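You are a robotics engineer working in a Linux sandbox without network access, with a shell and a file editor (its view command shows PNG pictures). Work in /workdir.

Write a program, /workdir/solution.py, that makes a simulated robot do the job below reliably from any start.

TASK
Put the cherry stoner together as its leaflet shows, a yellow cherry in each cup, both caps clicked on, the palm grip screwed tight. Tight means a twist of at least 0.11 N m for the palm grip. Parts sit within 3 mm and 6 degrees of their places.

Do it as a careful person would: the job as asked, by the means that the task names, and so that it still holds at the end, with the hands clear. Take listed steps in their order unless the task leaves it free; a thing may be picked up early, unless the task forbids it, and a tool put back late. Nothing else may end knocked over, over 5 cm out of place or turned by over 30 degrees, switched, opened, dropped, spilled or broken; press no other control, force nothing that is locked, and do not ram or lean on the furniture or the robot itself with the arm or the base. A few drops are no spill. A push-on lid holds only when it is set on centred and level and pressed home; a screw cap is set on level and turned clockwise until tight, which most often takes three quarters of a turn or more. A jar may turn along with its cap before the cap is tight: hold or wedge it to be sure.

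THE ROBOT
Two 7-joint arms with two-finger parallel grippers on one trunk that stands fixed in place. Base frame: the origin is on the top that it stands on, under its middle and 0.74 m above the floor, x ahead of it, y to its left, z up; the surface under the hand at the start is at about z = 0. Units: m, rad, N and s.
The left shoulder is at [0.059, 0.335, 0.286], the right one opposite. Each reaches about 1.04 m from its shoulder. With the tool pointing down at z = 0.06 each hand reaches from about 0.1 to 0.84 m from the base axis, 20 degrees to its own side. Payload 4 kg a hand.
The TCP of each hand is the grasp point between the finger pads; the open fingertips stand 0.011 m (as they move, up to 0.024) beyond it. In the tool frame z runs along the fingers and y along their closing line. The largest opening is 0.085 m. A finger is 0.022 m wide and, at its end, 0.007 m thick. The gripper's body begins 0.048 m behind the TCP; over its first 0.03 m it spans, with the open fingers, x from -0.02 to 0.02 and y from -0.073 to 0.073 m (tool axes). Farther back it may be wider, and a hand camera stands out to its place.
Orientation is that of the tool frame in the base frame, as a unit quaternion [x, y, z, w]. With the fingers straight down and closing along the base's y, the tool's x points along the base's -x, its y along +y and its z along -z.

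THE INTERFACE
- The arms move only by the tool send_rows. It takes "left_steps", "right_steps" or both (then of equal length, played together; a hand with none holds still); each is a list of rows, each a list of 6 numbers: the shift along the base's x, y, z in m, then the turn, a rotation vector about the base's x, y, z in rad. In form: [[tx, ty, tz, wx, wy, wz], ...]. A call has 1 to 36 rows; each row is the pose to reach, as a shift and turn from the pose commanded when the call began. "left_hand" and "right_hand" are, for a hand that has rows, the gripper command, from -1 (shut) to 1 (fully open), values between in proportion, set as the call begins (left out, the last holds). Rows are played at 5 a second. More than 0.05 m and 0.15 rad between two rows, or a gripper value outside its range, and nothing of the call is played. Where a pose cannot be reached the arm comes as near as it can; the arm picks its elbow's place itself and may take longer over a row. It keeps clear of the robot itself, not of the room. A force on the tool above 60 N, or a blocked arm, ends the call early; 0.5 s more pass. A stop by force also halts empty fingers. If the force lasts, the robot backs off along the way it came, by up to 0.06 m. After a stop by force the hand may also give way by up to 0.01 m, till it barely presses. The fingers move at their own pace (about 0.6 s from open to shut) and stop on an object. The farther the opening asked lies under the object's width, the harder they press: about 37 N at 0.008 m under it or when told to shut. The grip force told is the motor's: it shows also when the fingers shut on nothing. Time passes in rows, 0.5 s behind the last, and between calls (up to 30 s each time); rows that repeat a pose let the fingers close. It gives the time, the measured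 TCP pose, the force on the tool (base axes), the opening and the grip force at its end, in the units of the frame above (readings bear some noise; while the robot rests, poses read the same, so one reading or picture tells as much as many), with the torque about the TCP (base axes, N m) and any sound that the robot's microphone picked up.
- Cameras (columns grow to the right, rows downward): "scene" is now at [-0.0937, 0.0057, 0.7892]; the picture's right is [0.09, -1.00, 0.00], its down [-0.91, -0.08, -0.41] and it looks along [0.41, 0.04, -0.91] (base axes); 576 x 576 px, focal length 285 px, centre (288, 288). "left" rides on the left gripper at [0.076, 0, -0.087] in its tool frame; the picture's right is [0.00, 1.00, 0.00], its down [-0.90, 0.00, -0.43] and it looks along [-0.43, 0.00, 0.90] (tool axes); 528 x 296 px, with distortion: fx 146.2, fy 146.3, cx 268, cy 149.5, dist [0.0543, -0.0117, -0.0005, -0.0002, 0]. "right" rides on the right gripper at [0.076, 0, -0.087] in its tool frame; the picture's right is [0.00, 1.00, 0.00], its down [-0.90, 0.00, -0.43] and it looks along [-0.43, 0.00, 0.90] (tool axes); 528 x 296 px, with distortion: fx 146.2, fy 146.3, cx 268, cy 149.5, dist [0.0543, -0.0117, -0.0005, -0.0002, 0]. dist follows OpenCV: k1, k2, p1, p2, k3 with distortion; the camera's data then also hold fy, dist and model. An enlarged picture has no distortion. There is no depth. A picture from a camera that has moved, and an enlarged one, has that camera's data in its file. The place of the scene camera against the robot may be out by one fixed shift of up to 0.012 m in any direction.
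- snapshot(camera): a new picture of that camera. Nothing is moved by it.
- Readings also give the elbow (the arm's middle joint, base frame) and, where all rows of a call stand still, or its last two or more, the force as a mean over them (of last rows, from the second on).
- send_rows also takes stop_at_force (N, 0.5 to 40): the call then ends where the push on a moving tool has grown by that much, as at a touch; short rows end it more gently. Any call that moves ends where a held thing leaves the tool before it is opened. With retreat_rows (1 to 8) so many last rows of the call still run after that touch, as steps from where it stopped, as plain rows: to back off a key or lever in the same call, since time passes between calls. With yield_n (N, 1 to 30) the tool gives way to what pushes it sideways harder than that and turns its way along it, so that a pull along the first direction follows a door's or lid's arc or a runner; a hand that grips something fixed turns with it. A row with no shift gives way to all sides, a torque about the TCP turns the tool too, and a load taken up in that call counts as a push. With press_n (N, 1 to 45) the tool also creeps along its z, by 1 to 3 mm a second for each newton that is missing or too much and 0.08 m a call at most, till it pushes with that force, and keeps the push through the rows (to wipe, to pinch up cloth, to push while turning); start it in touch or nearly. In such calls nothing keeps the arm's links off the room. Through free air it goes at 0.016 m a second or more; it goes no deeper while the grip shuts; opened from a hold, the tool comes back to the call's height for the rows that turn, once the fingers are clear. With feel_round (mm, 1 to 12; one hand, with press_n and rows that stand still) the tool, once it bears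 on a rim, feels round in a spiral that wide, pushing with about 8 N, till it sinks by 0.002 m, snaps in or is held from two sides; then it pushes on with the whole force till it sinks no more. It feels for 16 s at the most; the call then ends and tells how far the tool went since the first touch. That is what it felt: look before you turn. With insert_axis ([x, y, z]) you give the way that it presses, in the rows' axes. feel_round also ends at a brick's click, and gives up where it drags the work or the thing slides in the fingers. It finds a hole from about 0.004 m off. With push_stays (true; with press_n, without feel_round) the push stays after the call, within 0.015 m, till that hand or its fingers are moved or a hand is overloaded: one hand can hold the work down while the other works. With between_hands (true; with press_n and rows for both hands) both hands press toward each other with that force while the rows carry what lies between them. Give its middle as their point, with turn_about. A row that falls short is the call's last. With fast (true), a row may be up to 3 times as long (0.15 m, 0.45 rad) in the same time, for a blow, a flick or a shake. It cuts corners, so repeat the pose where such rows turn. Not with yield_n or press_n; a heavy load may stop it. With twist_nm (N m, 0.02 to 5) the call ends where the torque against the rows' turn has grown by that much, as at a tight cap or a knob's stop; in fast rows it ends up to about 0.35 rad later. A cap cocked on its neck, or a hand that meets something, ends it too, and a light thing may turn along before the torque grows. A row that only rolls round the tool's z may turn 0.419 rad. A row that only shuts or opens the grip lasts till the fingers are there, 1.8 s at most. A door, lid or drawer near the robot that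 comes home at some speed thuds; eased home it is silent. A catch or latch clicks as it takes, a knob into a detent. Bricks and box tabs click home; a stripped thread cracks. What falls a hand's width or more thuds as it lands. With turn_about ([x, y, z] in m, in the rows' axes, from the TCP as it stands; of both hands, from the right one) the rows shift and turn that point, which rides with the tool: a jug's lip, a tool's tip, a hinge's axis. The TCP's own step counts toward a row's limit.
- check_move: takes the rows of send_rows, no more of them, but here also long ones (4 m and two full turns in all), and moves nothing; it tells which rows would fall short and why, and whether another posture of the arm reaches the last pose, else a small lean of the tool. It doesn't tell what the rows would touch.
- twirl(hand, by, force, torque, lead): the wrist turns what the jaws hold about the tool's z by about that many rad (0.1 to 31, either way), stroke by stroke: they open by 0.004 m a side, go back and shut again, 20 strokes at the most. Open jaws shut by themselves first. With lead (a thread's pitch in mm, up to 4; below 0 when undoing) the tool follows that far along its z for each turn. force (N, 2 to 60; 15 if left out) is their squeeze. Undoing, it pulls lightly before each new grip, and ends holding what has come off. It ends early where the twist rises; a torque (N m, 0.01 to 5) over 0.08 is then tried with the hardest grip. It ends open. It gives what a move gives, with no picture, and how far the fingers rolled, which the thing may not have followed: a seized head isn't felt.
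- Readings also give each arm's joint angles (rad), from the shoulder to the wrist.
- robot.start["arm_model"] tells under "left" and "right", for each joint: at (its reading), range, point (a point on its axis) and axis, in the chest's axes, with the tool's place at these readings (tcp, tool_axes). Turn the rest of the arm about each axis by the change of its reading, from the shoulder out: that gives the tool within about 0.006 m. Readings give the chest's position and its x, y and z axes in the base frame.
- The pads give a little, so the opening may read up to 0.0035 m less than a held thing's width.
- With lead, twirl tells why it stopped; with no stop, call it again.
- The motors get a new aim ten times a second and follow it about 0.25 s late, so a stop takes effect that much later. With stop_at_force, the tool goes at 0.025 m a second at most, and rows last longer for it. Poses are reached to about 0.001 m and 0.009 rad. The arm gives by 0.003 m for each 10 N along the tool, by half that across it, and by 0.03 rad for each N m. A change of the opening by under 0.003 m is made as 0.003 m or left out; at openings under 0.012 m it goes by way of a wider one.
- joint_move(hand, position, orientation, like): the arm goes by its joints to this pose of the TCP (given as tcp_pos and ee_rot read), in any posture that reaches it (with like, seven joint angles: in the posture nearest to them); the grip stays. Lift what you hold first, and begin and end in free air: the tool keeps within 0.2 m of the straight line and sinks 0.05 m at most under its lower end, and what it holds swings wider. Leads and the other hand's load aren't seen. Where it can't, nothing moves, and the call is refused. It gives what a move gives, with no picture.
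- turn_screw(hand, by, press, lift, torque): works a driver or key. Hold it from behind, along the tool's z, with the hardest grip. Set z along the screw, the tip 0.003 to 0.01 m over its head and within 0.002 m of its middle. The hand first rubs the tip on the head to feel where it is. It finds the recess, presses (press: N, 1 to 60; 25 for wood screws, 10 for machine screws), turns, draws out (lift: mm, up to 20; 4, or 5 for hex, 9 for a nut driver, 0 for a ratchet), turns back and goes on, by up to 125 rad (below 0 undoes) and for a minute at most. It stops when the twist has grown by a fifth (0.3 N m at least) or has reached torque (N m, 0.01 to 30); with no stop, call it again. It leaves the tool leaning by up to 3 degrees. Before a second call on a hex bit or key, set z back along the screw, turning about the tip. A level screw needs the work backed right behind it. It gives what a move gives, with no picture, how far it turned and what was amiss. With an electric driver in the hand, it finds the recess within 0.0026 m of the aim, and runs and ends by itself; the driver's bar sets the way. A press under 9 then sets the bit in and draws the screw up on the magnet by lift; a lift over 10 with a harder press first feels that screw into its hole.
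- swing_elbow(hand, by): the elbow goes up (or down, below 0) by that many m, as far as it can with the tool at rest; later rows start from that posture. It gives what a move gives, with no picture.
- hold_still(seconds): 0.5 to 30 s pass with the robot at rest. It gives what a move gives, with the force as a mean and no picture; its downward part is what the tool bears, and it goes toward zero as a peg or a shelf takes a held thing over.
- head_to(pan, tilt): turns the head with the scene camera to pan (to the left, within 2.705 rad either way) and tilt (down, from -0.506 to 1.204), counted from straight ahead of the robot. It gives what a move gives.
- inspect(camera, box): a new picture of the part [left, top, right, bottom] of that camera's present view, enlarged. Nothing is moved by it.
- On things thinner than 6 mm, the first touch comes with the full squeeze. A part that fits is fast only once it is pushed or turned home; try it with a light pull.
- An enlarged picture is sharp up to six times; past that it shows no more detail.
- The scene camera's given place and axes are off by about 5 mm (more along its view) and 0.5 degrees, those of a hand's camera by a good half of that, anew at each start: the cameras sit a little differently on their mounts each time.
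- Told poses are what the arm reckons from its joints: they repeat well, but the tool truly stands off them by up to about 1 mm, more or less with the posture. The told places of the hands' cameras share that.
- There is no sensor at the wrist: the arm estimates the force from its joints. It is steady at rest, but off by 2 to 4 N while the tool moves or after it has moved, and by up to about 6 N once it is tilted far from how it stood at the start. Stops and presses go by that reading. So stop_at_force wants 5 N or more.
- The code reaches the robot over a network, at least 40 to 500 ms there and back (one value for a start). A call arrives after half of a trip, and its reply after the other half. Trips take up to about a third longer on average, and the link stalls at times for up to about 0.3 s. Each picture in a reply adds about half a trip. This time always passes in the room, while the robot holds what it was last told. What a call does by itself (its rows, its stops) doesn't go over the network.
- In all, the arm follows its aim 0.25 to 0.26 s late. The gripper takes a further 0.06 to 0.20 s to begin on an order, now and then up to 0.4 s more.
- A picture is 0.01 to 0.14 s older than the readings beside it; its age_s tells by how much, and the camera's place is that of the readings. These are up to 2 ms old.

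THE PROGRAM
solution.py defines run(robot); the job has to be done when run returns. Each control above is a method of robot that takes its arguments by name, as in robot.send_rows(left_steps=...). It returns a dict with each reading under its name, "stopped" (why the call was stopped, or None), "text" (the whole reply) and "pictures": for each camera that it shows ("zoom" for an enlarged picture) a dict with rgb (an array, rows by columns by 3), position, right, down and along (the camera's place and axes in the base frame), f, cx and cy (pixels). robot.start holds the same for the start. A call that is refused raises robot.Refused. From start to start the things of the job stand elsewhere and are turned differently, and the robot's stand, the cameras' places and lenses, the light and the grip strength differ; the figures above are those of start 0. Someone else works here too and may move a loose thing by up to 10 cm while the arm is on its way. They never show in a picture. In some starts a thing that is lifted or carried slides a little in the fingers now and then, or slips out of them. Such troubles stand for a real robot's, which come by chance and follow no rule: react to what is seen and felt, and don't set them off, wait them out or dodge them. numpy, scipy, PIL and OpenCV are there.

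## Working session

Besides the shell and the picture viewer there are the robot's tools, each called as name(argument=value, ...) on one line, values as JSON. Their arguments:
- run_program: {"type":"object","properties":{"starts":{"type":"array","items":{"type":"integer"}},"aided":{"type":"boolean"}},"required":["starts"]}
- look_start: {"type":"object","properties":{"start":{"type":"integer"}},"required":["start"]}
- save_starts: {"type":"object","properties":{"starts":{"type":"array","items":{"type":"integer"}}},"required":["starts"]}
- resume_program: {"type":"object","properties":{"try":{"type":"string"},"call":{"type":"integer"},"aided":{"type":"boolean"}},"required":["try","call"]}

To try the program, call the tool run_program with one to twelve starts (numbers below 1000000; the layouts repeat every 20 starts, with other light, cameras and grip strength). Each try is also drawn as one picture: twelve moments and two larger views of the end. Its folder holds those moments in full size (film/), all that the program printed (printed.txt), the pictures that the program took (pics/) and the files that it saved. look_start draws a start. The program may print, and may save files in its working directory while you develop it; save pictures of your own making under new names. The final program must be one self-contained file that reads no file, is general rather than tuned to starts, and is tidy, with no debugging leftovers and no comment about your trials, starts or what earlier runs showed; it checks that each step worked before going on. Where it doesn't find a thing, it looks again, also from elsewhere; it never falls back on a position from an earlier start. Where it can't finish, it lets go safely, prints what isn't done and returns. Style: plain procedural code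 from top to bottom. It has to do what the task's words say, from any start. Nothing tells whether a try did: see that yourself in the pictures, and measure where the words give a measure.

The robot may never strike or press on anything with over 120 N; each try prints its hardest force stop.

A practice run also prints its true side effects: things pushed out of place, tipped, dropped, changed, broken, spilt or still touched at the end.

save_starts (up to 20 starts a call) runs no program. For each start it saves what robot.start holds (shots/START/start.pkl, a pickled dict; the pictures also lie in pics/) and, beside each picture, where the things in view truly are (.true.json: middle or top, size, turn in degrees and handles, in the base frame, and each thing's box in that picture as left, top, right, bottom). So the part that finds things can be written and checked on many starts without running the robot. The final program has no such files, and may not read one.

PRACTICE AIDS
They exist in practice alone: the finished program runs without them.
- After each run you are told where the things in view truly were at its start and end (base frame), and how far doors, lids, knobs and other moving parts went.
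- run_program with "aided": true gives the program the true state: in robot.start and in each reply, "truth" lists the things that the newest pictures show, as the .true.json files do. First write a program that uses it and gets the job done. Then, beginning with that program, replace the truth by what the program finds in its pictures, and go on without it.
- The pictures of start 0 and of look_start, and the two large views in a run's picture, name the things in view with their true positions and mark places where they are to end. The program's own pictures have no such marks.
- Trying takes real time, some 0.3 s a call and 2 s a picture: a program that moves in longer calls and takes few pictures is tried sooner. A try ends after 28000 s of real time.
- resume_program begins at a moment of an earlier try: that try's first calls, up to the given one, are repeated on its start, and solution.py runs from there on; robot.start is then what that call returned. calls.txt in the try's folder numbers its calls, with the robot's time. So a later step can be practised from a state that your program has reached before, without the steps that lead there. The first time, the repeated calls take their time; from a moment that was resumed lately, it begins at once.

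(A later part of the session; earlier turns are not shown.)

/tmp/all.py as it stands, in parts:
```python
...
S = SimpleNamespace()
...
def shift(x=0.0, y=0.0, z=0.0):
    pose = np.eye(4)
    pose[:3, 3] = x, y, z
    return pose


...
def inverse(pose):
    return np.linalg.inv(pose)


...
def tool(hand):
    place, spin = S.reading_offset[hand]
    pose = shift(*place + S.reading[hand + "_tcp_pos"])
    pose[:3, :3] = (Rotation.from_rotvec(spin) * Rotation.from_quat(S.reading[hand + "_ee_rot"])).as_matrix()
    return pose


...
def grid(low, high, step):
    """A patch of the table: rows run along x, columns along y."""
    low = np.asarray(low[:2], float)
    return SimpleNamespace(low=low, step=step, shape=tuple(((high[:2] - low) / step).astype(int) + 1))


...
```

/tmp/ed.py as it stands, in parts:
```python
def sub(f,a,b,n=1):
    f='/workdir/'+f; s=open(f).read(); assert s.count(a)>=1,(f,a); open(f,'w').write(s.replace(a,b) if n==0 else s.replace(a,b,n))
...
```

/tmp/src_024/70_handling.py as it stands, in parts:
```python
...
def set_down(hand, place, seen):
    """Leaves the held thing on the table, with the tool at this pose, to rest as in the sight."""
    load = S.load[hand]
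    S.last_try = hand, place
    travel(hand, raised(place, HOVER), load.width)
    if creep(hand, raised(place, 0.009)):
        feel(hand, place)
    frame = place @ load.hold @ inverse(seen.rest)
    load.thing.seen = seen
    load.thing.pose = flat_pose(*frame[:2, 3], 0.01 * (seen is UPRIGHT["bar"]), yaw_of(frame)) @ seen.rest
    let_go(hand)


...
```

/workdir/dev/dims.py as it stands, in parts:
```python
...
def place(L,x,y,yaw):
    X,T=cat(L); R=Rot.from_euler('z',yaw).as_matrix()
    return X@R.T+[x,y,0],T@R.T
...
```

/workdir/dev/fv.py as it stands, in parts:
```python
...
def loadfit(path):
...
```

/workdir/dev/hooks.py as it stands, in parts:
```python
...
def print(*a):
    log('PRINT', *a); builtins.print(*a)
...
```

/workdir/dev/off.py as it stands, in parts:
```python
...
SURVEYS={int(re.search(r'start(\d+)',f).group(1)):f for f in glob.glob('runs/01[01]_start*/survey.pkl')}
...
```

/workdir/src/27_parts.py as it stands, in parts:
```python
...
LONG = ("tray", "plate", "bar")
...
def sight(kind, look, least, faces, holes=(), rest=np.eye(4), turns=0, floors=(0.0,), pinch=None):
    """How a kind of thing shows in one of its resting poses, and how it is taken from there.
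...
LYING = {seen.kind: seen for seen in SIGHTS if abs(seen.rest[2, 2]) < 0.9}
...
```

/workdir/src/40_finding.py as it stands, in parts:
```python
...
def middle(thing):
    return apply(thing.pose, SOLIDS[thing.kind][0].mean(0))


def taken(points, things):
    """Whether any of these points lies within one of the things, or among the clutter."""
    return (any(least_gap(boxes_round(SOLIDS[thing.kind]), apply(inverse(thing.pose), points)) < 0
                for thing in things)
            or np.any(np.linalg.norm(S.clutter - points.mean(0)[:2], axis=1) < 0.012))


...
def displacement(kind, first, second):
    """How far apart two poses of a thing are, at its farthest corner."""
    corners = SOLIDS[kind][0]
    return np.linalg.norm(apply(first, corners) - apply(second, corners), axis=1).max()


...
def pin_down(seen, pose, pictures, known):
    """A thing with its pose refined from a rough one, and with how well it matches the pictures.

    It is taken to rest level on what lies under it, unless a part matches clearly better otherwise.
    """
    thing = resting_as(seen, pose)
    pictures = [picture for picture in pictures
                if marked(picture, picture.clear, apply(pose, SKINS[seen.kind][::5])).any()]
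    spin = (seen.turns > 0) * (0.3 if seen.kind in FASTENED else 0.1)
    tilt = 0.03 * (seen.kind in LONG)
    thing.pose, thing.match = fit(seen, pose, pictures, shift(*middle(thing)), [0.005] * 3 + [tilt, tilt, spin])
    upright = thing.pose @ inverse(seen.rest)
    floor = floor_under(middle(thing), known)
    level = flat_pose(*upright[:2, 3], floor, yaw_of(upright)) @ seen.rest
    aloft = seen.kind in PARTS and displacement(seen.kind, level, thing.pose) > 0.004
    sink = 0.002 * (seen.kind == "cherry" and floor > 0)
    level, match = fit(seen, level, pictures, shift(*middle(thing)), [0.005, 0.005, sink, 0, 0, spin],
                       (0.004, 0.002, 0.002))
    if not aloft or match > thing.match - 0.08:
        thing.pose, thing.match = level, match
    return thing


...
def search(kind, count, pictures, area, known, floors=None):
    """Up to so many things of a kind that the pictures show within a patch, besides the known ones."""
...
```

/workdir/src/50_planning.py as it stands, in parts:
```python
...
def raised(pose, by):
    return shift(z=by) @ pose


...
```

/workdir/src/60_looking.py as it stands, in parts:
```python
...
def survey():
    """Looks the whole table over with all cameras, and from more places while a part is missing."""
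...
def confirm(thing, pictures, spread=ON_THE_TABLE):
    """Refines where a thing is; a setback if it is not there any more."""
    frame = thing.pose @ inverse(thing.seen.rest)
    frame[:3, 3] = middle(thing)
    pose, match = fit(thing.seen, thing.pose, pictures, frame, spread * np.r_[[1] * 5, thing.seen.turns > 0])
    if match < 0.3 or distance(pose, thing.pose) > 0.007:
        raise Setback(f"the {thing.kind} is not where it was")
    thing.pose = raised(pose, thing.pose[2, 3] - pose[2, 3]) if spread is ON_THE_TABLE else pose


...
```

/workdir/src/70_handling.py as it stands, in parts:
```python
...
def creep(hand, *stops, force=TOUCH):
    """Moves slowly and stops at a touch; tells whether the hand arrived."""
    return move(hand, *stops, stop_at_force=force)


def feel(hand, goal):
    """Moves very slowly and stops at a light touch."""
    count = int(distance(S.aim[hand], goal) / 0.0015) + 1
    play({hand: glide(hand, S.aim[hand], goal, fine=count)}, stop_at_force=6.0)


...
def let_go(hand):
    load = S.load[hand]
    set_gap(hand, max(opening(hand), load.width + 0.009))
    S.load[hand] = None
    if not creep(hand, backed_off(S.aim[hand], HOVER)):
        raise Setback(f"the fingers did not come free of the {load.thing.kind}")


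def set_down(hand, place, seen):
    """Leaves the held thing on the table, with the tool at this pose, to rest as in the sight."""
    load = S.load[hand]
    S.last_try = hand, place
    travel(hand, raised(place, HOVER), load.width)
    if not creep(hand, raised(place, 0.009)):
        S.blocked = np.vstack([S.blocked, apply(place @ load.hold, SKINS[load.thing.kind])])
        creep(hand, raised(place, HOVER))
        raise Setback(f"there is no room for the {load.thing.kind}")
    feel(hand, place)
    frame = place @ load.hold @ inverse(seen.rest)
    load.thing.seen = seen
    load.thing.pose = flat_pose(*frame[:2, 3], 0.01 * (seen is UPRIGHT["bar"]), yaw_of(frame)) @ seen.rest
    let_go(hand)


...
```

```bash
cd /workdir && cat > /tmp/e.py <<'EOF'
exec(open('/tmp/ed.py').read())
sub('src/40_finding.py','''    tilt = 0.03 * (seen.kind in LONG)
    thing.pose, thing.match = fit(seen, pose, pictures, shift(*middle(thing)), [0.005] * 3 + [tilt, tilt, spin])
''','''    tilts = [0.03 * (seen.kind in ("plate", "bar")), 0.03 * (seen.kind in LONG)]
    thing.pose, thing.match = fit(seen, pose, pictures, resting_frame(thing), [0.005] * 3 + tilts + [spin])
''')
sub('src/40_finding.py','''def taken(''','''def resting_frame(thing):
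    """A frame in the middle of a thing that is level when the thing rests as in its sight."""
    frame = thing.pose @ inverse(thing.seen.rest)
    frame[:3, 3] = middle(thing)
    return frame


def taken(''')
sub('src/60_looking.py','''    frame = thing.pose @ inverse(thing.seen.rest)
    frame[:3, 3] = middle(thing)
    pose, match = fit(thing.seen, thing.pose, pictures, frame, spread * np.r_[[1] * 5, thing.seen.turns > 0])
''','''    freedom = spread * np.r_[[1] * 5, thing.seen.turns > 0]
    pose, match = fit(thing.seen, thing.pose, pictures, resting_frame(thing), freedom)
''')
sub('src/70_handling.py','''    if not creep(hand, raised(place, 0.009)):
''','''    if creep(hand, raised(place, 0.009)):
        feel(hand, place)
    elif tool(hand)[2, 3] > place[2, 3] + 0.02:
''')
sub('src/70_handling.py','''load.thing.kind}")
    feel(hand, place)
''','''load.thing.kind}")
''')
EOF
python3 /tmp/e.py; cat > /tmp/h5.py <<'EOF'
__name__='x'
exec(open('/workdir/dev/fv.py').read())
A=grid(np.array([0.0,-0.6]),np.array([0.75,0.65]),0.002)
def pics(s):
    if s in SURVEYS: return sum(survey(s),[])
    return loadfit('runs/026_start%s/first.pkl'%s)['pictures']
_fit=fit; LOGM=[]
def fit(*a,**k):
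    o=_fit(*a,**k); LOGM.append(o); return o
for s in map(int,sys.argv[1:]):
    P=pics(s); S.clutter=np.zeros((0,2)); known=search('base',1,P,A,[]); o=[]
    for k in LONG:
        t=search(k,1,P,A,known)[0]; known.append(t); f=t.pose@inverse(t.seen.rest)
        o.append('%s%s m%.2f z%.1f roll %.1f pitch %.1f'%(k,'' if t.seen.upright else 'L',t.match,1000*f[2,3],np.degrees(f[2,1]),np.degrees(f[2,0])))
    print(s,' | '.join(o),flush=True)
EOF
export OMP_NUM_THREADS=1; (timeout 560 python3 /tmp/h5.py 79 84 96 20 21 22 23 24 25 27 28 29 46 > /tmp/o1 & timeout 560 python3 /tmp/h5.py 98 99 119 30 31 32 33 34 35 36 37 38 39 > /tmp/o2; wait); cat /tmp/o1 /tmp/o2
```

```text
79 tray m0.85 z0.0 roll -0.0 pitch -0.0 | plate m0.84 z0.0 roll 0.0 pitch 0.0 | barL m0.77 z10.0 roll 0.0 pitch 0.0
84 tray m0.89 z-0.0 roll 0.0 pitch -0.0 | plate m0.99 z-0.0 roll 0.0 pitch 0.0 | barL m0.89 z-0.0 roll 0.0 pitch -0.0
96 tray m0.87 z0.0 roll -0.0 pitch -0.0 | plate m0.94 z0.0 roll 0.0 pitch 0.0 | barL m0.84 z5.5 roll 0.1 pitch -2.2
20 tray m0.91 z0.0 roll 0.0 pitch -0.0 | plate m0.93 z0.0 roll 0.0 pitch -0.0 | bar m0.98 z9.0 roll 0.8 pitch 0.1
21 tray m0.86 z2.7 roll 0.0 pitch -1.0 | plate m0.93 z-0.0 roll 0.0 pitch -0.0 | bar m0.98 z9.1 roll 1.5 pitch 0.0
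22 tray m0.87 z0.0 roll -0.0 pitch -0.0 | plate m0.98 z-0.0 roll -0.0 pitch 0.0 | bar m0.99 z9.3 roll -1.0 pitch 0.0
23 tray m0.85 z0.0 roll -0.0 pitch -0.0 | plate m0.96 z-0.0 roll -0.0 pitch 0.0 | bar m0.95 z9.8 roll -0.8 pitch 0.1
24 tray m0.86 z-0.0 roll 0.0 pitch -0.0 | plate m0.99 z0.0 roll 0.0 pitch -0.0 | barL m0.93 z-0.0 roll 0.0 pitch -0.0
25 tray m0.82 z0.0 roll 0.0 pitch 0.0 | plate m0.95 z0.0 roll 0.0 pitch 0.0 | bar m0.98 z9.5 roll -0.3 pitch -0.0
27 tray m0.92 z0.0 roll -0.0 pitch -0.0 | plate m0.98 z-0.0 roll 0.0 pitch -0.0 | bar m0.97 z9.2 roll 0.2 pitch -0.0
28 tray m0.86 z-0.0 roll -0.0 pitch 0.0 | plate m0.92 z-0.0 roll 0.0 pitch -0.0 | bar m0.99 z8.9 roll 0.2 pitch -0.1
29 tray m0.84 z3.3 roll -0.0 pitch -0.5 | plate m0.98 z-0.0 roll 0.0 pitch 0.0 | bar m0.99 z9.3 roll -0.9 pitch 0.0
46 tray m0.84 z0.0 roll 0.0 pitch -0.0 | plate m0.95 z-0.0 roll -0.0 pitch 0.0 | bar m0.98 z9.3 roll 1.4 pitch -0.1
98 tray m0.82 z0.0 roll -0.0 pitch 0.0 | plate m0.92 z-0.0 roll 0.0 pitch -0.0 | barL m0.91 z-0.0 roll 0.0 pitch 0.0
99 tray m0.85 z0.0 roll -0.0 pitch -0.0 | plate m0.83 z0.0 roll 0.0 pitch 0.0 | barL m0.74 z10.0 roll 0.0 pitch -0.0
119 tray m0.85 z-0.0 roll 0.0 pitch -0.0 | plate m0.83 z0.0 roll 0.0 pitch -0.0 | barL m0.75 z10.0 roll 0.0 pitch -0.0
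30 tray m0.86 z0.0 roll 0.0 pitch -0.0 | plate m0.95 z-0.0 roll 0.0 pitch -0.0 | bar m0.97 z8.9 roll 0.7 pitch 0.0
31 tray m0.77 z0.0 roll 0.0 pitch -0.0 | plate m0.97 z0.0 roll -0.0 pitch -0.0 | bar m0.94 z9.1 roll -0.8 pitch 0.1
32 tray m0.87 z0.0 roll -0.0 pitch -0.0 | plate m0.95 z0.0 roll 0.0 pitch 0.0 | bar m0.98 z9.5 roll -0.5 pitch 0.0
33 tray m0.83 z0.0 roll 0.0 pitch -0.0 | plate m0.98 z-0.0 roll 0.0 pitch -0.0 | bar m0.98 z9.4 roll 1.1 pitch -0.1
34 tray m0.92 z0.0 roll -0.0 pitch 0.0 | plate m0.97 z-0.0 roll -0.0 pitch -0.0 | bar m0.98 z9.0 roll 0.5 pitch -0.1
35 tray m0.86 z0.0 roll 0.0 pitch -0.0 | plate m0.96 z0.0 roll 0.0 pitch -0.0 | bar m0.99 z9.2 roll 0.5 pitch -0.0
36 tray m0.87 z0.0 roll -0.0 pitch -0.0 | plate m0.95 z0.0 roll 0.0 pitch 0.0 | barL m0.80 z5.4 roll -2.2 pitch -2.4
37 tray m0.89 z0.0 roll -0.0 pitch -0.0 | plate m0.95 z0.0 roll 0.0 pitch 0.0 | bar m0.97 z9.3 roll 3.4 pitch -0.1
38 tray m0.82 z0.0 roll 0.0 pitch 0.0 | plate m0.92 z-0.0 roll 0.0 pitch -0.0 | barL m0.92 z-0.0 roll 0.0 pitch -0.0
39 tray m0.87 z-0.0 roll 0.0 pitch -0.0 | plate m0.84 z0.0 roll 0.0 pitch 0.0 | barL m0.72 z10.0 roll 0.0 pitch 0.0
```

```bash
cd /workdir && cat > /tmp/e.py <<'EOF'
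exec(open('/tmp/ed.py').read())
sub('src/40_finding.py','displacement(seen.kind, level, thing.pose) > 0.004','displacement(seen.kind, level, thing.pose) > 0.007')
sub('src/40_finding.py','''0.03 * (seen.kind in ("plate", "bar"))''','''0.03 * (seen.kind == "plate" or seen is LYING["bar"])''')
EOF
python3 /tmp/e.py; sed -n '/^def pin_down/,/^def bore/p' src/40_finding.py; sed -n '/^def set_down/,/^def height_over/p' src/70_handling.py; export OMP_NUM_THREADS=1; (timeout 560 python3 /tmp/h5.py 96 20 21 29 46 > /tmp/o1 & timeout 560 python3 /tmp/h5.py 31 33 36 37 39 > /tmp/o2; wait); cat /tmp/o1 /tmp/o2
```

```text
def pin_down(seen, pose, pictures, known):
    """A thing with its pose refined from a rough one, and with how well it matches the pictures.

    It is taken to rest level on what lies under it, unless a part matches clearly better otherwise.
    """
    thing = resting_as(seen, pose)
    pictures = [picture for picture in pictures
                if marked(picture, picture.clear, apply(pose, SKINS[seen.kind][::5])).any()]
    spin = (seen.turns > 0) * (0.3 if seen.kind in FASTENED else 0.1)
    tilts = [0.03 * (seen.kind == "plate" or seen is LYING["bar"]), 0.03 * (seen.kind in LONG)]
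    thing.pose, thing.match = fit(seen, pose, pictures, resting_frame(thing), [0.005] * 3 + tilts + [spin])
    upright = thing.pose @ inverse(seen.rest)
    floor = floor_under(middle(thing), known)
    level = flat_pose(*upright[:2, 3], floor, yaw_of(upright)) @ seen.rest
    aloft = seen.kind in PARTS and displacement(seen.kind, level, thing.pose) > 0.007
    sink = 0.002 * (seen.kind == "cherry" and floor > 0)
    level, match = fit(seen, level, pictures, shift(*middle(thing)), [0.005, 0.005, sink, 0, 0, spin],
                       (0.004, 0.002, 0.002))
    if not aloft or match > thing.match - 0.08:
        thing.pose, thing.match = level, match
    return thing


def bore_evidence(pose, pictures):
def set_down(hand, place, seen):
    """Leaves the held thing on the table, with the tool at this pose, to rest as in the sight."""
    load = S.load[hand]
    S.last_try = hand, place
    travel(hand, raised(place, HOVER), load.width)
    if creep(hand, raised(place, 0.009)):
        feel(hand, place)
    elif tool(hand)[2, 3] > place[2, 3] + 0.02:
        S.blocked = np.vstack([S.blocked, apply(place @ load.hold, SKINS[load.thing.kind])])
        creep(hand, raised(place, HOVER))
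        raise Setback(f"there is no room for the {load.thing.kind}")
    frame = place @ load.hold @ inverse(seen.rest)
    load.thing.seen = seen
    load.thing.pose = flat_pose(*frame[:2, 3], 0.01 * (seen is UPRIGHT["bar"]), yaw_of(frame)) @ seen.rest
    let_go(hand)


def height_over(hand, seat):
96 tray m0.87 z0.0 roll -0.0 pitch -0.0 | plate m0.94 z0.0 roll 0.0 pitch 0.0 | barL m0.84 z5.5 roll 0.1 pitch -2.2
20 tray m0.91 z0.0 roll 0.0 pitch -0.0 | plate m0.93 z0.0 roll 0.0 pitch -0.0 | bar m0.98 z9.0 roll 0.1 pitch 0.1
21 tray m0.72 z0.0 roll 0.0 pitch -0.0 | plate m0.93 z-0.0 roll 0.0 pitch -0.0 | bar m0.98 z9.1 roll 0.1 pitch 0.0
29 tray m0.76 z0.0 roll 0.0 pitch -0.0 | plate m0.98 z-0.0 roll 0.0 pitch 0.0 | bar m0.99 z9.2 roll -0.0 pitch 0.0
46 tray m0.84 z0.0 roll 0.0 pitch -0.0 | plate m0.95 z-0.0 roll -0.0 pitch 0.0 | bar m0.98 z9.3 roll 0.0 pitch -0.1
31 tray m0.77 z0.0 roll 0.0 pitch -0.0 | plate m0.97 z0.0 roll -0.0 pitch -0.0 | bar m0.94 z9.1 roll 0.1 pitch 0.1
33 tray m0.83 z0.0 roll 0.0 pitch -0.0 | plate m0.98 z-0.0 roll 0.0 pitch -0.0 | bar m0.98 z9.4 roll -0.0 pitch -0.1
36 tray m0.87 z0.0 roll -0.0 pitch -0.0 | plate m0.95 z0.0 roll 0.0 pitch 0.0 | barL m0.80 z5.4 roll -2.2 pitch -2.4
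37 tray m0.89 z0.0 roll -0.0 pitch -0.0 | plate m0.95 z0.0 roll 0.0 pitch 0.0 | bar m0.97 z9.4 roll -0.0 pitch -0.2
39 tray m0.87 z-0.0 roll 0.0 pitch -0.0 | plate m0.84 z0.0 roll 0.0 pitch 0.0 | barL m0.72 z10.0 roll 0.0 pitch 0.0
```

```bash
cd /workdir && ls && wc -l src/*.py && cat build.sh && ls runs | tail -5
```

```text
__pycache__
build.sh
crop.py
dev
lay.py
mont.py
pics
pk.py
runs
shots
solution.py
src
start0
   87 src/10_head.py
  168 src/20_arm.py
   64 src/25_shapes.py
  100 src/27_parts.py
  190 src/30_pictures.py
  307 src/40_finding.py
  262 src/50_planning.py
  173 src/60_looking.py
  312 src/70_handling.py
  125 src/80_job.py
 1788 total
#!/bin/sh
# usage: build.sh final | build.sh dev [TRUTH=0/1] [KEEP=0/1] [RESUME=path] [EXTRA=file]
cd /workdir
cat src/*.py > solution.py
if [ "$1" != final ]; then
  shift; TRUTH=0; KEEP=1; RESUME=; EXTRA=; STOP=1
  for a in "$@"; do eval "$a"; done
  printf '\nTRUTH_SHOTS = %s; KEEP = %s; RESUME = "%s"; STOP = %s\n' $TRUTH $KEEP "$RESUME" $STOP >> solution.py
  cat dev/hooks.py >> solution.py
  [ -n "$EXTRA" ] && cat $EXTRA >> solution.py
fi
python3 -m py_compile solution.py && wc -l solution.py
033_start92
033_start93
033_start94
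033_start95
033_start97
```

```bash
cd /workdir && cat src/10_head.py src/20_arm.py src/25_shapes.py src/27_parts.py
```

```text
"""Puts the cherry stoner together: tray, cup plate, cherries, springs, punch bar, caps, palm grip.

Lengths are in metres and poses are 4x4 matrices in the robot's base frame. A part's own frame has
its origin in the middle of its underside, z up and, for a long part, x along it.
"""
import copy
import itertools
from contextlib import suppress
from types import SimpleNamespace

import cv2
import numpy as np
from scipy import ndimage
from scipy.optimize import least_squares
from scipy.spatial import ConvexHull
from scipy.spatial.transform import Rotation

HANDS = ("left", "right")
SIDE = {"left": 1, "right": -1}
OTHER = {"left": "right", "right": "left"}
UP = np.array([0.0, 0.0, 1.0])

# The arms: shoulder of the left one, link lengths, joint limits, and the hand camera's mount.
SHOULDER = np.array([0.06, 0.33, 0.286])
UPPER_ARM, FOREARM, WRIST_TO_TCP = 0.421, 0.3144, 0.3095
JOINT_LIMITS = np.array([3.054, 2.199, 3.054, 2.531, 3.054, 2.042, 3.054])
CAMERA_IN_TOOL = np.array([[0.0, -0.9021, -0.4315, 0.076],
                           [1.0, 0.0, 0.0, 0.0],
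                           [0.0, -0.4315, 0.9021, -0.087],
                           [0.0, 0.0, 0.0, 1.0]])

# What the program knows at any moment.
S = SimpleNamespace()


class Setback(Exception):
    """A step did not work out; the caller may try it again."""


# ---------------------------------------------------------------- poses

def shift(x=0.0, y=0.0, z=0.0):
    pose = np.eye(4)
    pose[:3, 3] = x, y, z
    return pose


def turn(x=0.0, y=0.0, z=0.0):
    """The pose that turns by a rotation vector."""
    pose = np.eye(4)
    pose[:3, :3] = cv2.Rodrigues(np.array([x, y, z], float))[0]
    return pose


def flat_pose(x, y, z=0.0, yaw=0.0):
    return shift(x, y, z) @ turn(z=yaw)


def tool_pose(place, yaw=0.0, lean=0.0):
    """Fingers down; at yaw 0 the camera faces the robot, and a positive lean raises it."""
    return shift(*place) @ turn(z=yaw) @ turn(y=np.pi + lean)


def inverse(pose):
    return np.linalg.inv(pose)


def apply(pose, points):
    return np.asarray(points, float) @ pose[:3, :3].T + pose[:3, 3]


def rotation_between(first, second):
    return Rotation.from_matrix(second[:3, :3] @ first[:3, :3].T).as_rotvec()


def distance(first, second):
    return np.linalg.norm(first[:3, 3] - second[:3, 3])


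def yaw_of(pose):
    return np.arctan2(pose[1, 0], pose[0, 0])


def unit(vectors):
    return vectors / np.maximum(np.linalg.norm(vectors, axis=-1, keepdims=True), 1e-12)


# ---------------------------------------------------------------- kinematics

def zyz_angles(frames):
    return (np.arctan2(frames[..., 1, 2], frames[..., 0, 2]),
            np.arccos(np.clip(frames[..., 2, 2], -1, 1)),
            np.arctan2(frames[..., 2, 1], -frames[..., 2, 0]))


def postures(hand, poses, swivel=0.35):
    """Approximate joint angles for tool poses, with the elbow swung outward from straight up."""
    mirror = np.diag([1.0, SIDE[hand], 1.0, 1.0])
    poses = mirror @ np.asarray(poses) @ mirror
    span = poses[..., :3, 3] - WRIST_TO_TCP * poses[..., :3, 2] - SHOULDER
    length = np.linalg.norm(span, axis=-1, keepdims=True)
    along = span / length
    outward = unit(np.cross(UP, along))
    height = np.cos(swivel) * np.cross(along, outward) + np.sin(swivel) * outward
    cosine = np.clip((UPPER_ARM**2 + length**2 - FOREARM**2) / (2 * UPPER_ARM * length), -1, 1)
    upper = cosine * along + np.sqrt(1 - cosine**2) * height
    fore = unit(span - UPPER_ARM * upper)
    hinge = np.cross(height, along)
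    q1, q2, q3 = zyz_angles(np.stack([np.cross(hinge, upper), hinge, upper], -1))
    q4 = np.arccos(np.clip((upper * fore).sum(-1), -1, 1))
    wrist = np.stack([np.cross(hinge, fore), hinge, fore], -2) @ poses[..., :3, :3]
    q5, q6, q7 = zyz_angles(wrist)
    return np.stack([-q1, q2, q3, q4, q5, q6, (q7 + 2 * np.pi) % (2 * np.pi) - np.pi], -1)


def strain(hand, poses):
    """How awkward tool poses are for an arm: 0 when easy, infinite when out of reach."""
    angles = postures(hand, poses)
    room = JOINT_LIMITS - np.abs(angles)
    room[..., [0, 2]] = 1.0
    room[..., 3] = np.minimum(room[..., 3] + 0.02, angles[..., 3] - 0.45)
    room[..., 6] -= 0.25
    cost = (np.clip(1 - room / 0.45, 0, None)**2).sum(-1)
    return np.where(room.min(-1) > 0.04, cost, np.inf)


def shoulder_place(hand):
    return SHOULDER[:2] * [1, SIDE[hand]]


def glide(hand, first, second, fine=1):
    """Poses a row apart from one pose to the next.

    The tool rolls the way that the wrist has room for, and a long move bends round the shoulder.
    """
    axis = np.cross(first[:3, 2], second[:3, 2])
    swing = unit(axis) * np.arctan2(np.linalg.norm(axis), first[:3, 2] @ second[:3, 2])
    roll = yaw_of(inverse(turn(*swing) @ first) @ second)
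    far = distance(first, second) > 0.15
    if abs(roll) > 0.8 or far:
        here = distance(first, tool(hand)) < 0.005 and np.linalg.norm(rotation_between(first, tool(hand))) < 0.05
        begin = joints(hand)[6] if here else postures(hand, first)[6]
        wanted = SIDE[hand] * (postures(hand, second)[6] - begin)
        roll += 2 * np.pi * np.round((wanted - roll) / (2 * np.pi))
    line = np.linspace(first[:3, 3], second[:3, 3], 21)
    if far:
        spokes = line[:, :2] - shoulder_place(hand)
        radii = np.linalg.norm(spokes, axis=1, keepdims=True)
        line[:, :2] += unit(spokes) * np.clip(min(radii[0, 0], radii[-1, 0], 0.44) - radii, 0, None)
    length = 20 * np.linalg.norm(np.diff(line, axis=0), axis=1).max()
    count = fine * int(np.ceil(max(length / 0.047, np.hypot(roll, np.linalg.norm(swing)) / 0.14, 1)))
    poses = []
    for part in np.arange(1, count + 1) / count:
        pose = turn(*swing * part) @ first @ turn(z=roll * part)
        pose[:3, 3] = [np.interp(20 * part, range(21), line[:, axis]) for axis in range(3)]
        poses.append(pose)
    return poses


def trace(hand, stops):
    return [pose for pair in zip(stops, stops[1:]) for pose in glide(hand, *pair)]


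# ---------------------------------------------------------------- moving

def command(name, **arguments):
    reply = getattr(S.robot, name)(**arguments)
    if "left_tcp_pos" in reply:
        S.reading = reply
        S.sounds += str(reply.get("heard"))
    return reply


def tool(hand):
    place, spin = S.reading_offset[hand]
    pose = shift(*place + S.reading[hand + "_tcp_pos"])
    pose[:3, :3] = (Rotation.from_rotvec(spin) * Rotation.from_quat(S.reading[hand + "_ee_rot"])).as_matrix()
    return pose


def joints(hand):
    return np.array(S.reading[hand + "_joint angles"])


def opening(hand):
    return S.reading[hand + "_finger_gap"]


def tip_depth(gap):
    """How far the fingertips stand beyond the TCP."""
    return 0.024 - 0.013 * ((gap - 0.01) / 0.075)**2


def rows_for(hand, poses):
    aim = S.aim[hand]
    return [np.r_[pose[:3, 3] - aim[:3, 3], rotation_between(aim, pose)].tolist() for pose in poses]


def forget_aim(hand):
    """The commanded pose is not told; after a stop it is taken from the readings again."""
    S.aim[hand], S.aim_count[hand] = tool(hand), 1


def settle_aim(hand, pose):
    """Averages the readings of free moves into the commanded pose."""
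    if distance(pose, tool(hand)) > 0.002:
        forget_aim(hand)
        return
    S.aim_count[hand] += 1
    share = 1 / S.aim_count[hand]
    aim = turn(*share * rotation_between(pose, tool(hand))) @ pose
    aim[:3, 3] = pose[:3, 3] + share * (tool(hand)[:3, 3] - pose[:3, 3])
    S.aim[hand] = aim


def play(paths, gap=None, **options):
    """Plays a list of poses for each given hand; tells whether all of them arrived."""
    count = max(len(poses) for poses in paths.values())
    paths = {hand: poses + poses[-1:] * (count - len(poses)) for hand, poses in paths.items()}
    for begin in range(0, count, 36):
        arguments = {hand + "_steps": rows_for(hand, poses[begin:begin + 36]) for hand, poses in paths.items()}
        if gap is not None:
            arguments.update({hand + "_hand": float(np.clip(gap / 0.0425 - 1, -1, 1)) for hand in paths})
        reply = command("send_rows", **arguments, **options)
        short = any("out of reach" in key for key in reply)
        for hand, poses in paths.items():
            if short or reply["stopped"] or "press_n" in options:
                forget_aim(hand)
            else:
                settle_aim(hand, poses[begin:begin + 36][-1])
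        if short or reply["stopped"]:
            return False
    return True


def move(hand, *stops, **options):
    return play({hand: trace(hand, [S.aim[hand], *stops])}, **options)


def set_gap(hand, gap):
    play({hand: [S.aim[hand]]}, gap=gap)


def jump(hand, pose):
    """Goes by the joints to a pose high above the table, into the arm's usual posture."""
    try:
        command("joint_move", hand=hand, position=pose[:3, 3].tolist(),
                orientation=Rotation.from_matrix(pose[:3, :3]).as_quat().tolist(),
                like=postures(hand, pose).tolist())
    except S.robot.Refused:
        return False
    forget_aim(hand)
    return distance(pose, tool(hand)) < 0.005


# ---------------------------------------------------------------- shapes

def block(x, y, z):
    """The corners of a box, from its spans in mm."""
    return np.array(list(itertools.product(x, y, z))) / 1000


def ring(radius, z, x=0.0, count=24):
    angles = np.arange(count) * 2 * np.pi / count
    return np.column_stack([x + radius * np.cos(angles), radius * np.sin(angles), np.full(count, z)]) / 1000


def rod(radius, z, x=0.0):
    return np.vstack([ring(radius, height, x) for height in z])


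def ball(radius):
    return np.vstack([ring(radius * np.sin(angle), radius * (1 - np.cos(angle)))
                      for angle in np.linspace(0, np.pi, 13)])


def limb(first, second, radius):
    """A rod between two points of the base frame."""
    along = unit(second - first)
    across = unit(np.cross(along, [0.9, 0.3, 0.1]))
    circle = ring(1000 * radius, 0, count=12) @ [across, np.cross(along, across), along]
    return np.vstack([first + circle, second + circle])


def skin(pieces, spacing):
    """Points spread over the surfaces of convex pieces."""
    points = []
    for piece in pieces:
        for corners in piece[ConvexHull(piece).simplices]:
            count = int(np.linalg.norm(corners - np.roll(corners, 1, 0), axis=1).max() / spacing) + 1
            i, j = np.tril_indices(count + 1)
            points.append(np.column_stack([count - i, i - j, j]) / count @ corners)
    points = np.vstack(points)
    return points[np.unique((points / (0.7 * spacing)).round(), axis=0, return_index=True)[1]]


def gripper_blocks(gap):
    """The gripper and the wrist, in the tool frame."""
    half, tip = 500 * gap, 1000 * tip_depth(gap)
    fingers = [block((-wide, wide), (side * half, side * (half + thick)), (back, tip - front))
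               for wide, thick, front, back in ((11, 7, 0, tip - 38), (11, 13.5, 6.5, tip - 40),
                                                (14, 22, 35, tip - 46), (18, 35, 43, -50))
               for side in (-1, 1)]
    return fingers + [block((-20, 20), (-75, 75), (-103, -48)), block((-47, 47), (-47, 47), (-350, -103)),
                      block((-56, -30), (-16, 16), (-125, -84)), block((55, 100), (-22, 22), (-125, -84)),
                      block((0, 88), (-46, 46), (-220, -125))]


TRUNK = [rod(50, (0, 95)), block((-35, 75), (-26, 26), (93, 119)), block((-45, 22), (-24, 24), (119, 500))]
TRUNK += [rod(50, (0, 340)) + [SHOULDER[0], side * SHOULDER[1], 0] for side in (-1, 1)]


def arm_pieces(hand):
    """An arm as it stands now, without its gripper."""
    elbow = np.array(S.reading[hand + "_elbow"])
    wrist = apply(tool(hand), [0, 0, -WRIST_TO_TCP])
    return [limb(SHOULDER * [1, SIDE[hand], 1], elbow, 0.075), limb(elbow, wrist, 0.06)]


# ---------------------------------------------------------------- the things on the table

PARTS = {"tray": 1, "plate": 1, "bar": 1, "palm grip": 1, "cap": 2, "cherry": 6, "spring": 2}
LONG = ("tray", "plate", "bar")
FASTENED = ("cap", "palm grip")
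POSTS = (-116, 116)
CUPS = (-80, -48, -16, 16, 48, 80)
PUNCHES = [rod(2.5, (0, 30), x) for x in CUPS]
GRIP_HEAD = np.vstack([ring(11, 15), rod(20, (20, 28.5)), ring(16, 31), ring(8, 34)])
CAP_FACES = [rod(8.4, (0.5, 19))]

# Each kind of thing as convex pieces.
SOLIDS = {
    "base": [block((-135, 135), (-45, 45), (0, 17))]
    + [rod(radius, span, x) for x in POSTS for radius, span in ((9.5, (17, 44)), (4, (44, 136)))]
    + [block((end * 55, end * 101), (-28, 28), (17, 23)) for end in (-1, 1)],
    "tray": [block((-97, 97), (-24, 24), (0, 24))],
    "plate": [block((-130, 130), (-19, 19), (0, 10))],
    "cherry": [ball(12)],
    "spring": [rod(7, (0, 56))],
    "bar": [block((-130, 130), (-12, 12), (30, 42)), rod(3, (42, 54))] + PUNCHES,
    "cap": [rod(9, (0, 20))],
    "palm grip": [GRIP_HEAD, rod(11, (0, 15))],
    "cherry holder": [block((-75, 75), (-50, 50), (0, 13))],
    "spring holder": [block((-50, 50), (-25, 25), (0, 12))] + [rod(4, (12, 32), x) for x in (-20, 20)],
    "bar holder": [block((-110, 110), (-22, 22), (0, 4))]
    + [block((end * 94, end * 108), (-22, 22), (4, 46)) for end in (-1, 1)],
    "hidden bar holder": [block((-150, 150), (-22, 22), (0, 4))]
    + [block((end * 55, end * 150), (-22, 22), (4, 46)) for end in (-1, 1)],
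    "leaflet": [np.vstack([block((-210, 210), (4, -188), (0,)), block((-210, 210), (-92,), (265,))])],
}
SKINS = {kind: skin(pieces, 0.014 if kind == "leaflet" else 0.005) for kind, pieces in SOLIDS.items()}


def sight(kind, look, least, faces, holes=(), rest=np.eye(4), turns=0, floors=(0.0,), pinch=None):
    """How a kind of thing shows in one of its resting poses, and how it is taken from there.

    The outlines of its faces and holes are matched against the look of its material, and count from the
    least merit on. It is sought through so many half turns, on floors of the given heights. The pinch
    gives, in mm, the width, the height at which it is held, how far the tips reach below that, and the
    places along it where it may be held, best first.
    """
    return SimpleNamespace(kind=kind, look=look, least=least, faces=faces, holes=list(holes), rest=rest,
                           turns=turns, floors=floors, pinch=pinch, upright=rest[2, 2] > 0.9)


RAISED = (0.0, 0.011)
ALONG = (0, 8, -8, 16, -16, 26, -26, 48, -48, 75, -75)
SIGHTS = [
    sight("base", "grey", 1.25, [block((-135, 135), (-45, 45), (14.5,))], turns=1),
    sight("leaflet", "white", 0.8, [block((-210, 210), (-4, 4), (0,))], turns=1),
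    sight("cherry holder", "beech", 0.85, [block((-75, 75), (-50, 50), (13,))], turns=1),
    sight("spring holder", "beech", 0.8, [block((-50, 50), (-25, 25), (12,))], turns=1),
    sight("bar holder", "beech", 0.5, [block((-108, 108), (-22, 22), (4,))] + SOLIDS["bar holder"][1:], turns=1),
    sight("tray", "red", 0.9, SOLIDS["tray"], turns=1, floors=(0.0, 0.017), pinch=(48, 14, 8, ALONG)),
    sight("plate", "white", 1.1, [block((-130, 130), (-19, 19), (10,))],
          [ring(7.7, 10, x) for x in CUPS] + [ring(4.5, 10, x) for x in POSTS], turns=1, pinch=(38, 6, 4, ALONG)),
    sight("bar", "grey", 1.0, [block((-130, 130), (-12, 12), (42,))], [ring(4.7, 42, x) for x in POSTS],
          turns=1, floors=(0.01,), pinch=(24, 36, 8, ALONG)),
    sight("bar", "grey", 0.8, [block((-130, 130), (12,), (30, 42))] + PUNCHES,
          rest=shift(0, 0.036, 0.012) @ turn(x=np.pi / 2), turns=2, floors=(0.0, 0.01), pinch=(12, 12, 7, (32, -32))),
    sight("palm grip", "black", 1.1, SOLIDS["palm grip"], floors=RAISED, pinch=(40, 23, 7, (0,))),
    sight("palm grip", "black", 1.1, SOLIDS["palm grip"], rest=shift(-0.019, 0, 0.01) @ turn(y=1.1), turns=2,
          floors=RAISED, pinch=(40, 21, 8, (2,))),
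    sight("palm grip", "black", 1.1, SOLIDS["palm grip"], rest=shift(z=0.034) @ turn(y=np.pi), floors=RAISED,
          pinch=(40, 11, 7, (0,))),
    sight("cap", "red", 1.05, CAP_FACES, floors=RAISED, pinch=(18, 13, 7, (0, 5, -5))),
    sight("cap", "red", 1.05, CAP_FACES, rest=shift(-0.01, 0, 0.009) @ turn(y=np.pi / 2), turns=2, floors=RAISED,
          pinch=(18, 9, 6, (4.5,))),
    sight("cap", "red", 1.05, CAP_FACES, rest=shift(z=0.02) @ turn(y=np.pi), floors=RAISED, pinch=(18, 13, 6, (3, -3))),
    sight("cherry", "fruit", 0.8, SOLIDS["cherry"], floors=RAISED, pinch=(24, 12, 6, (0, 5, -5))),
    sight("spring", "wire", 0.9, SOLIDS["spring"], floors=RAISED, pinch=(14, 45, 12, (0, 5, -5))),
    sight("spring", "wire", 0.95, SOLIDS["spring"], rest=shift(-0.028, 0, 0.007) @ turn(y=np.pi / 2), turns=1,
          floors=RAISED, pinch=(14, 7, 5, (15,))),
]
UPRIGHT = {seen.kind: seen for seen in SIGHTS if seen.upright}
LYING = {seen.kind: seen for seen in SIGHTS if abs(seen.rest[2, 2]) < 0.9}

# A lying part with no room beside it is pinched from any side, or by its ends.
CRAMPED = {kind: SimpleNamespace(**{**vars(LYING[kind]), **changes}) for kind, changes in (
    ("cap", dict(turns=0, pinch=(20, 9, 6, (0, 6, -6)))),
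    ("palm grip", dict(turns=0, pinch=(39, 19, 8, (0, 6, -6)))),
    ("spring", dict(rest=turn(z=np.pi / 2) @ LYING["spring"].rest, pinch=(56, 7, 5, (0, 6, -6)))))}


def step(kind, x, z, entry, rest=0, force=8):
    """A part's seat on the base (mm), and how it gets there.

    The entry is how far above the seat it first meets what guides it. It is brought down to the rest
    height above the seat, or until it pushes with the force.
    """
    return SimpleNamespace(kind=kind, seat=shift(x / 1000, 0, z / 1000), entry=entry / 1000, rest=rest / 1000,
                           force=force)


STEPS = ([step("tray", 0, 17, 6), step("plate", 0, 44, 92)] + [step("cherry", x, 51, 12, 1, 6) for x in CUPS]
         + [step("spring", x, 54, 82) for x in POSTS] + [step("bar", 0, 80, 26)]
         + [step("cap", x, 123, 13, -10, 20) for x in POSTS] + [step("palm grip", 0, 122, 12, 3, 6)])
```

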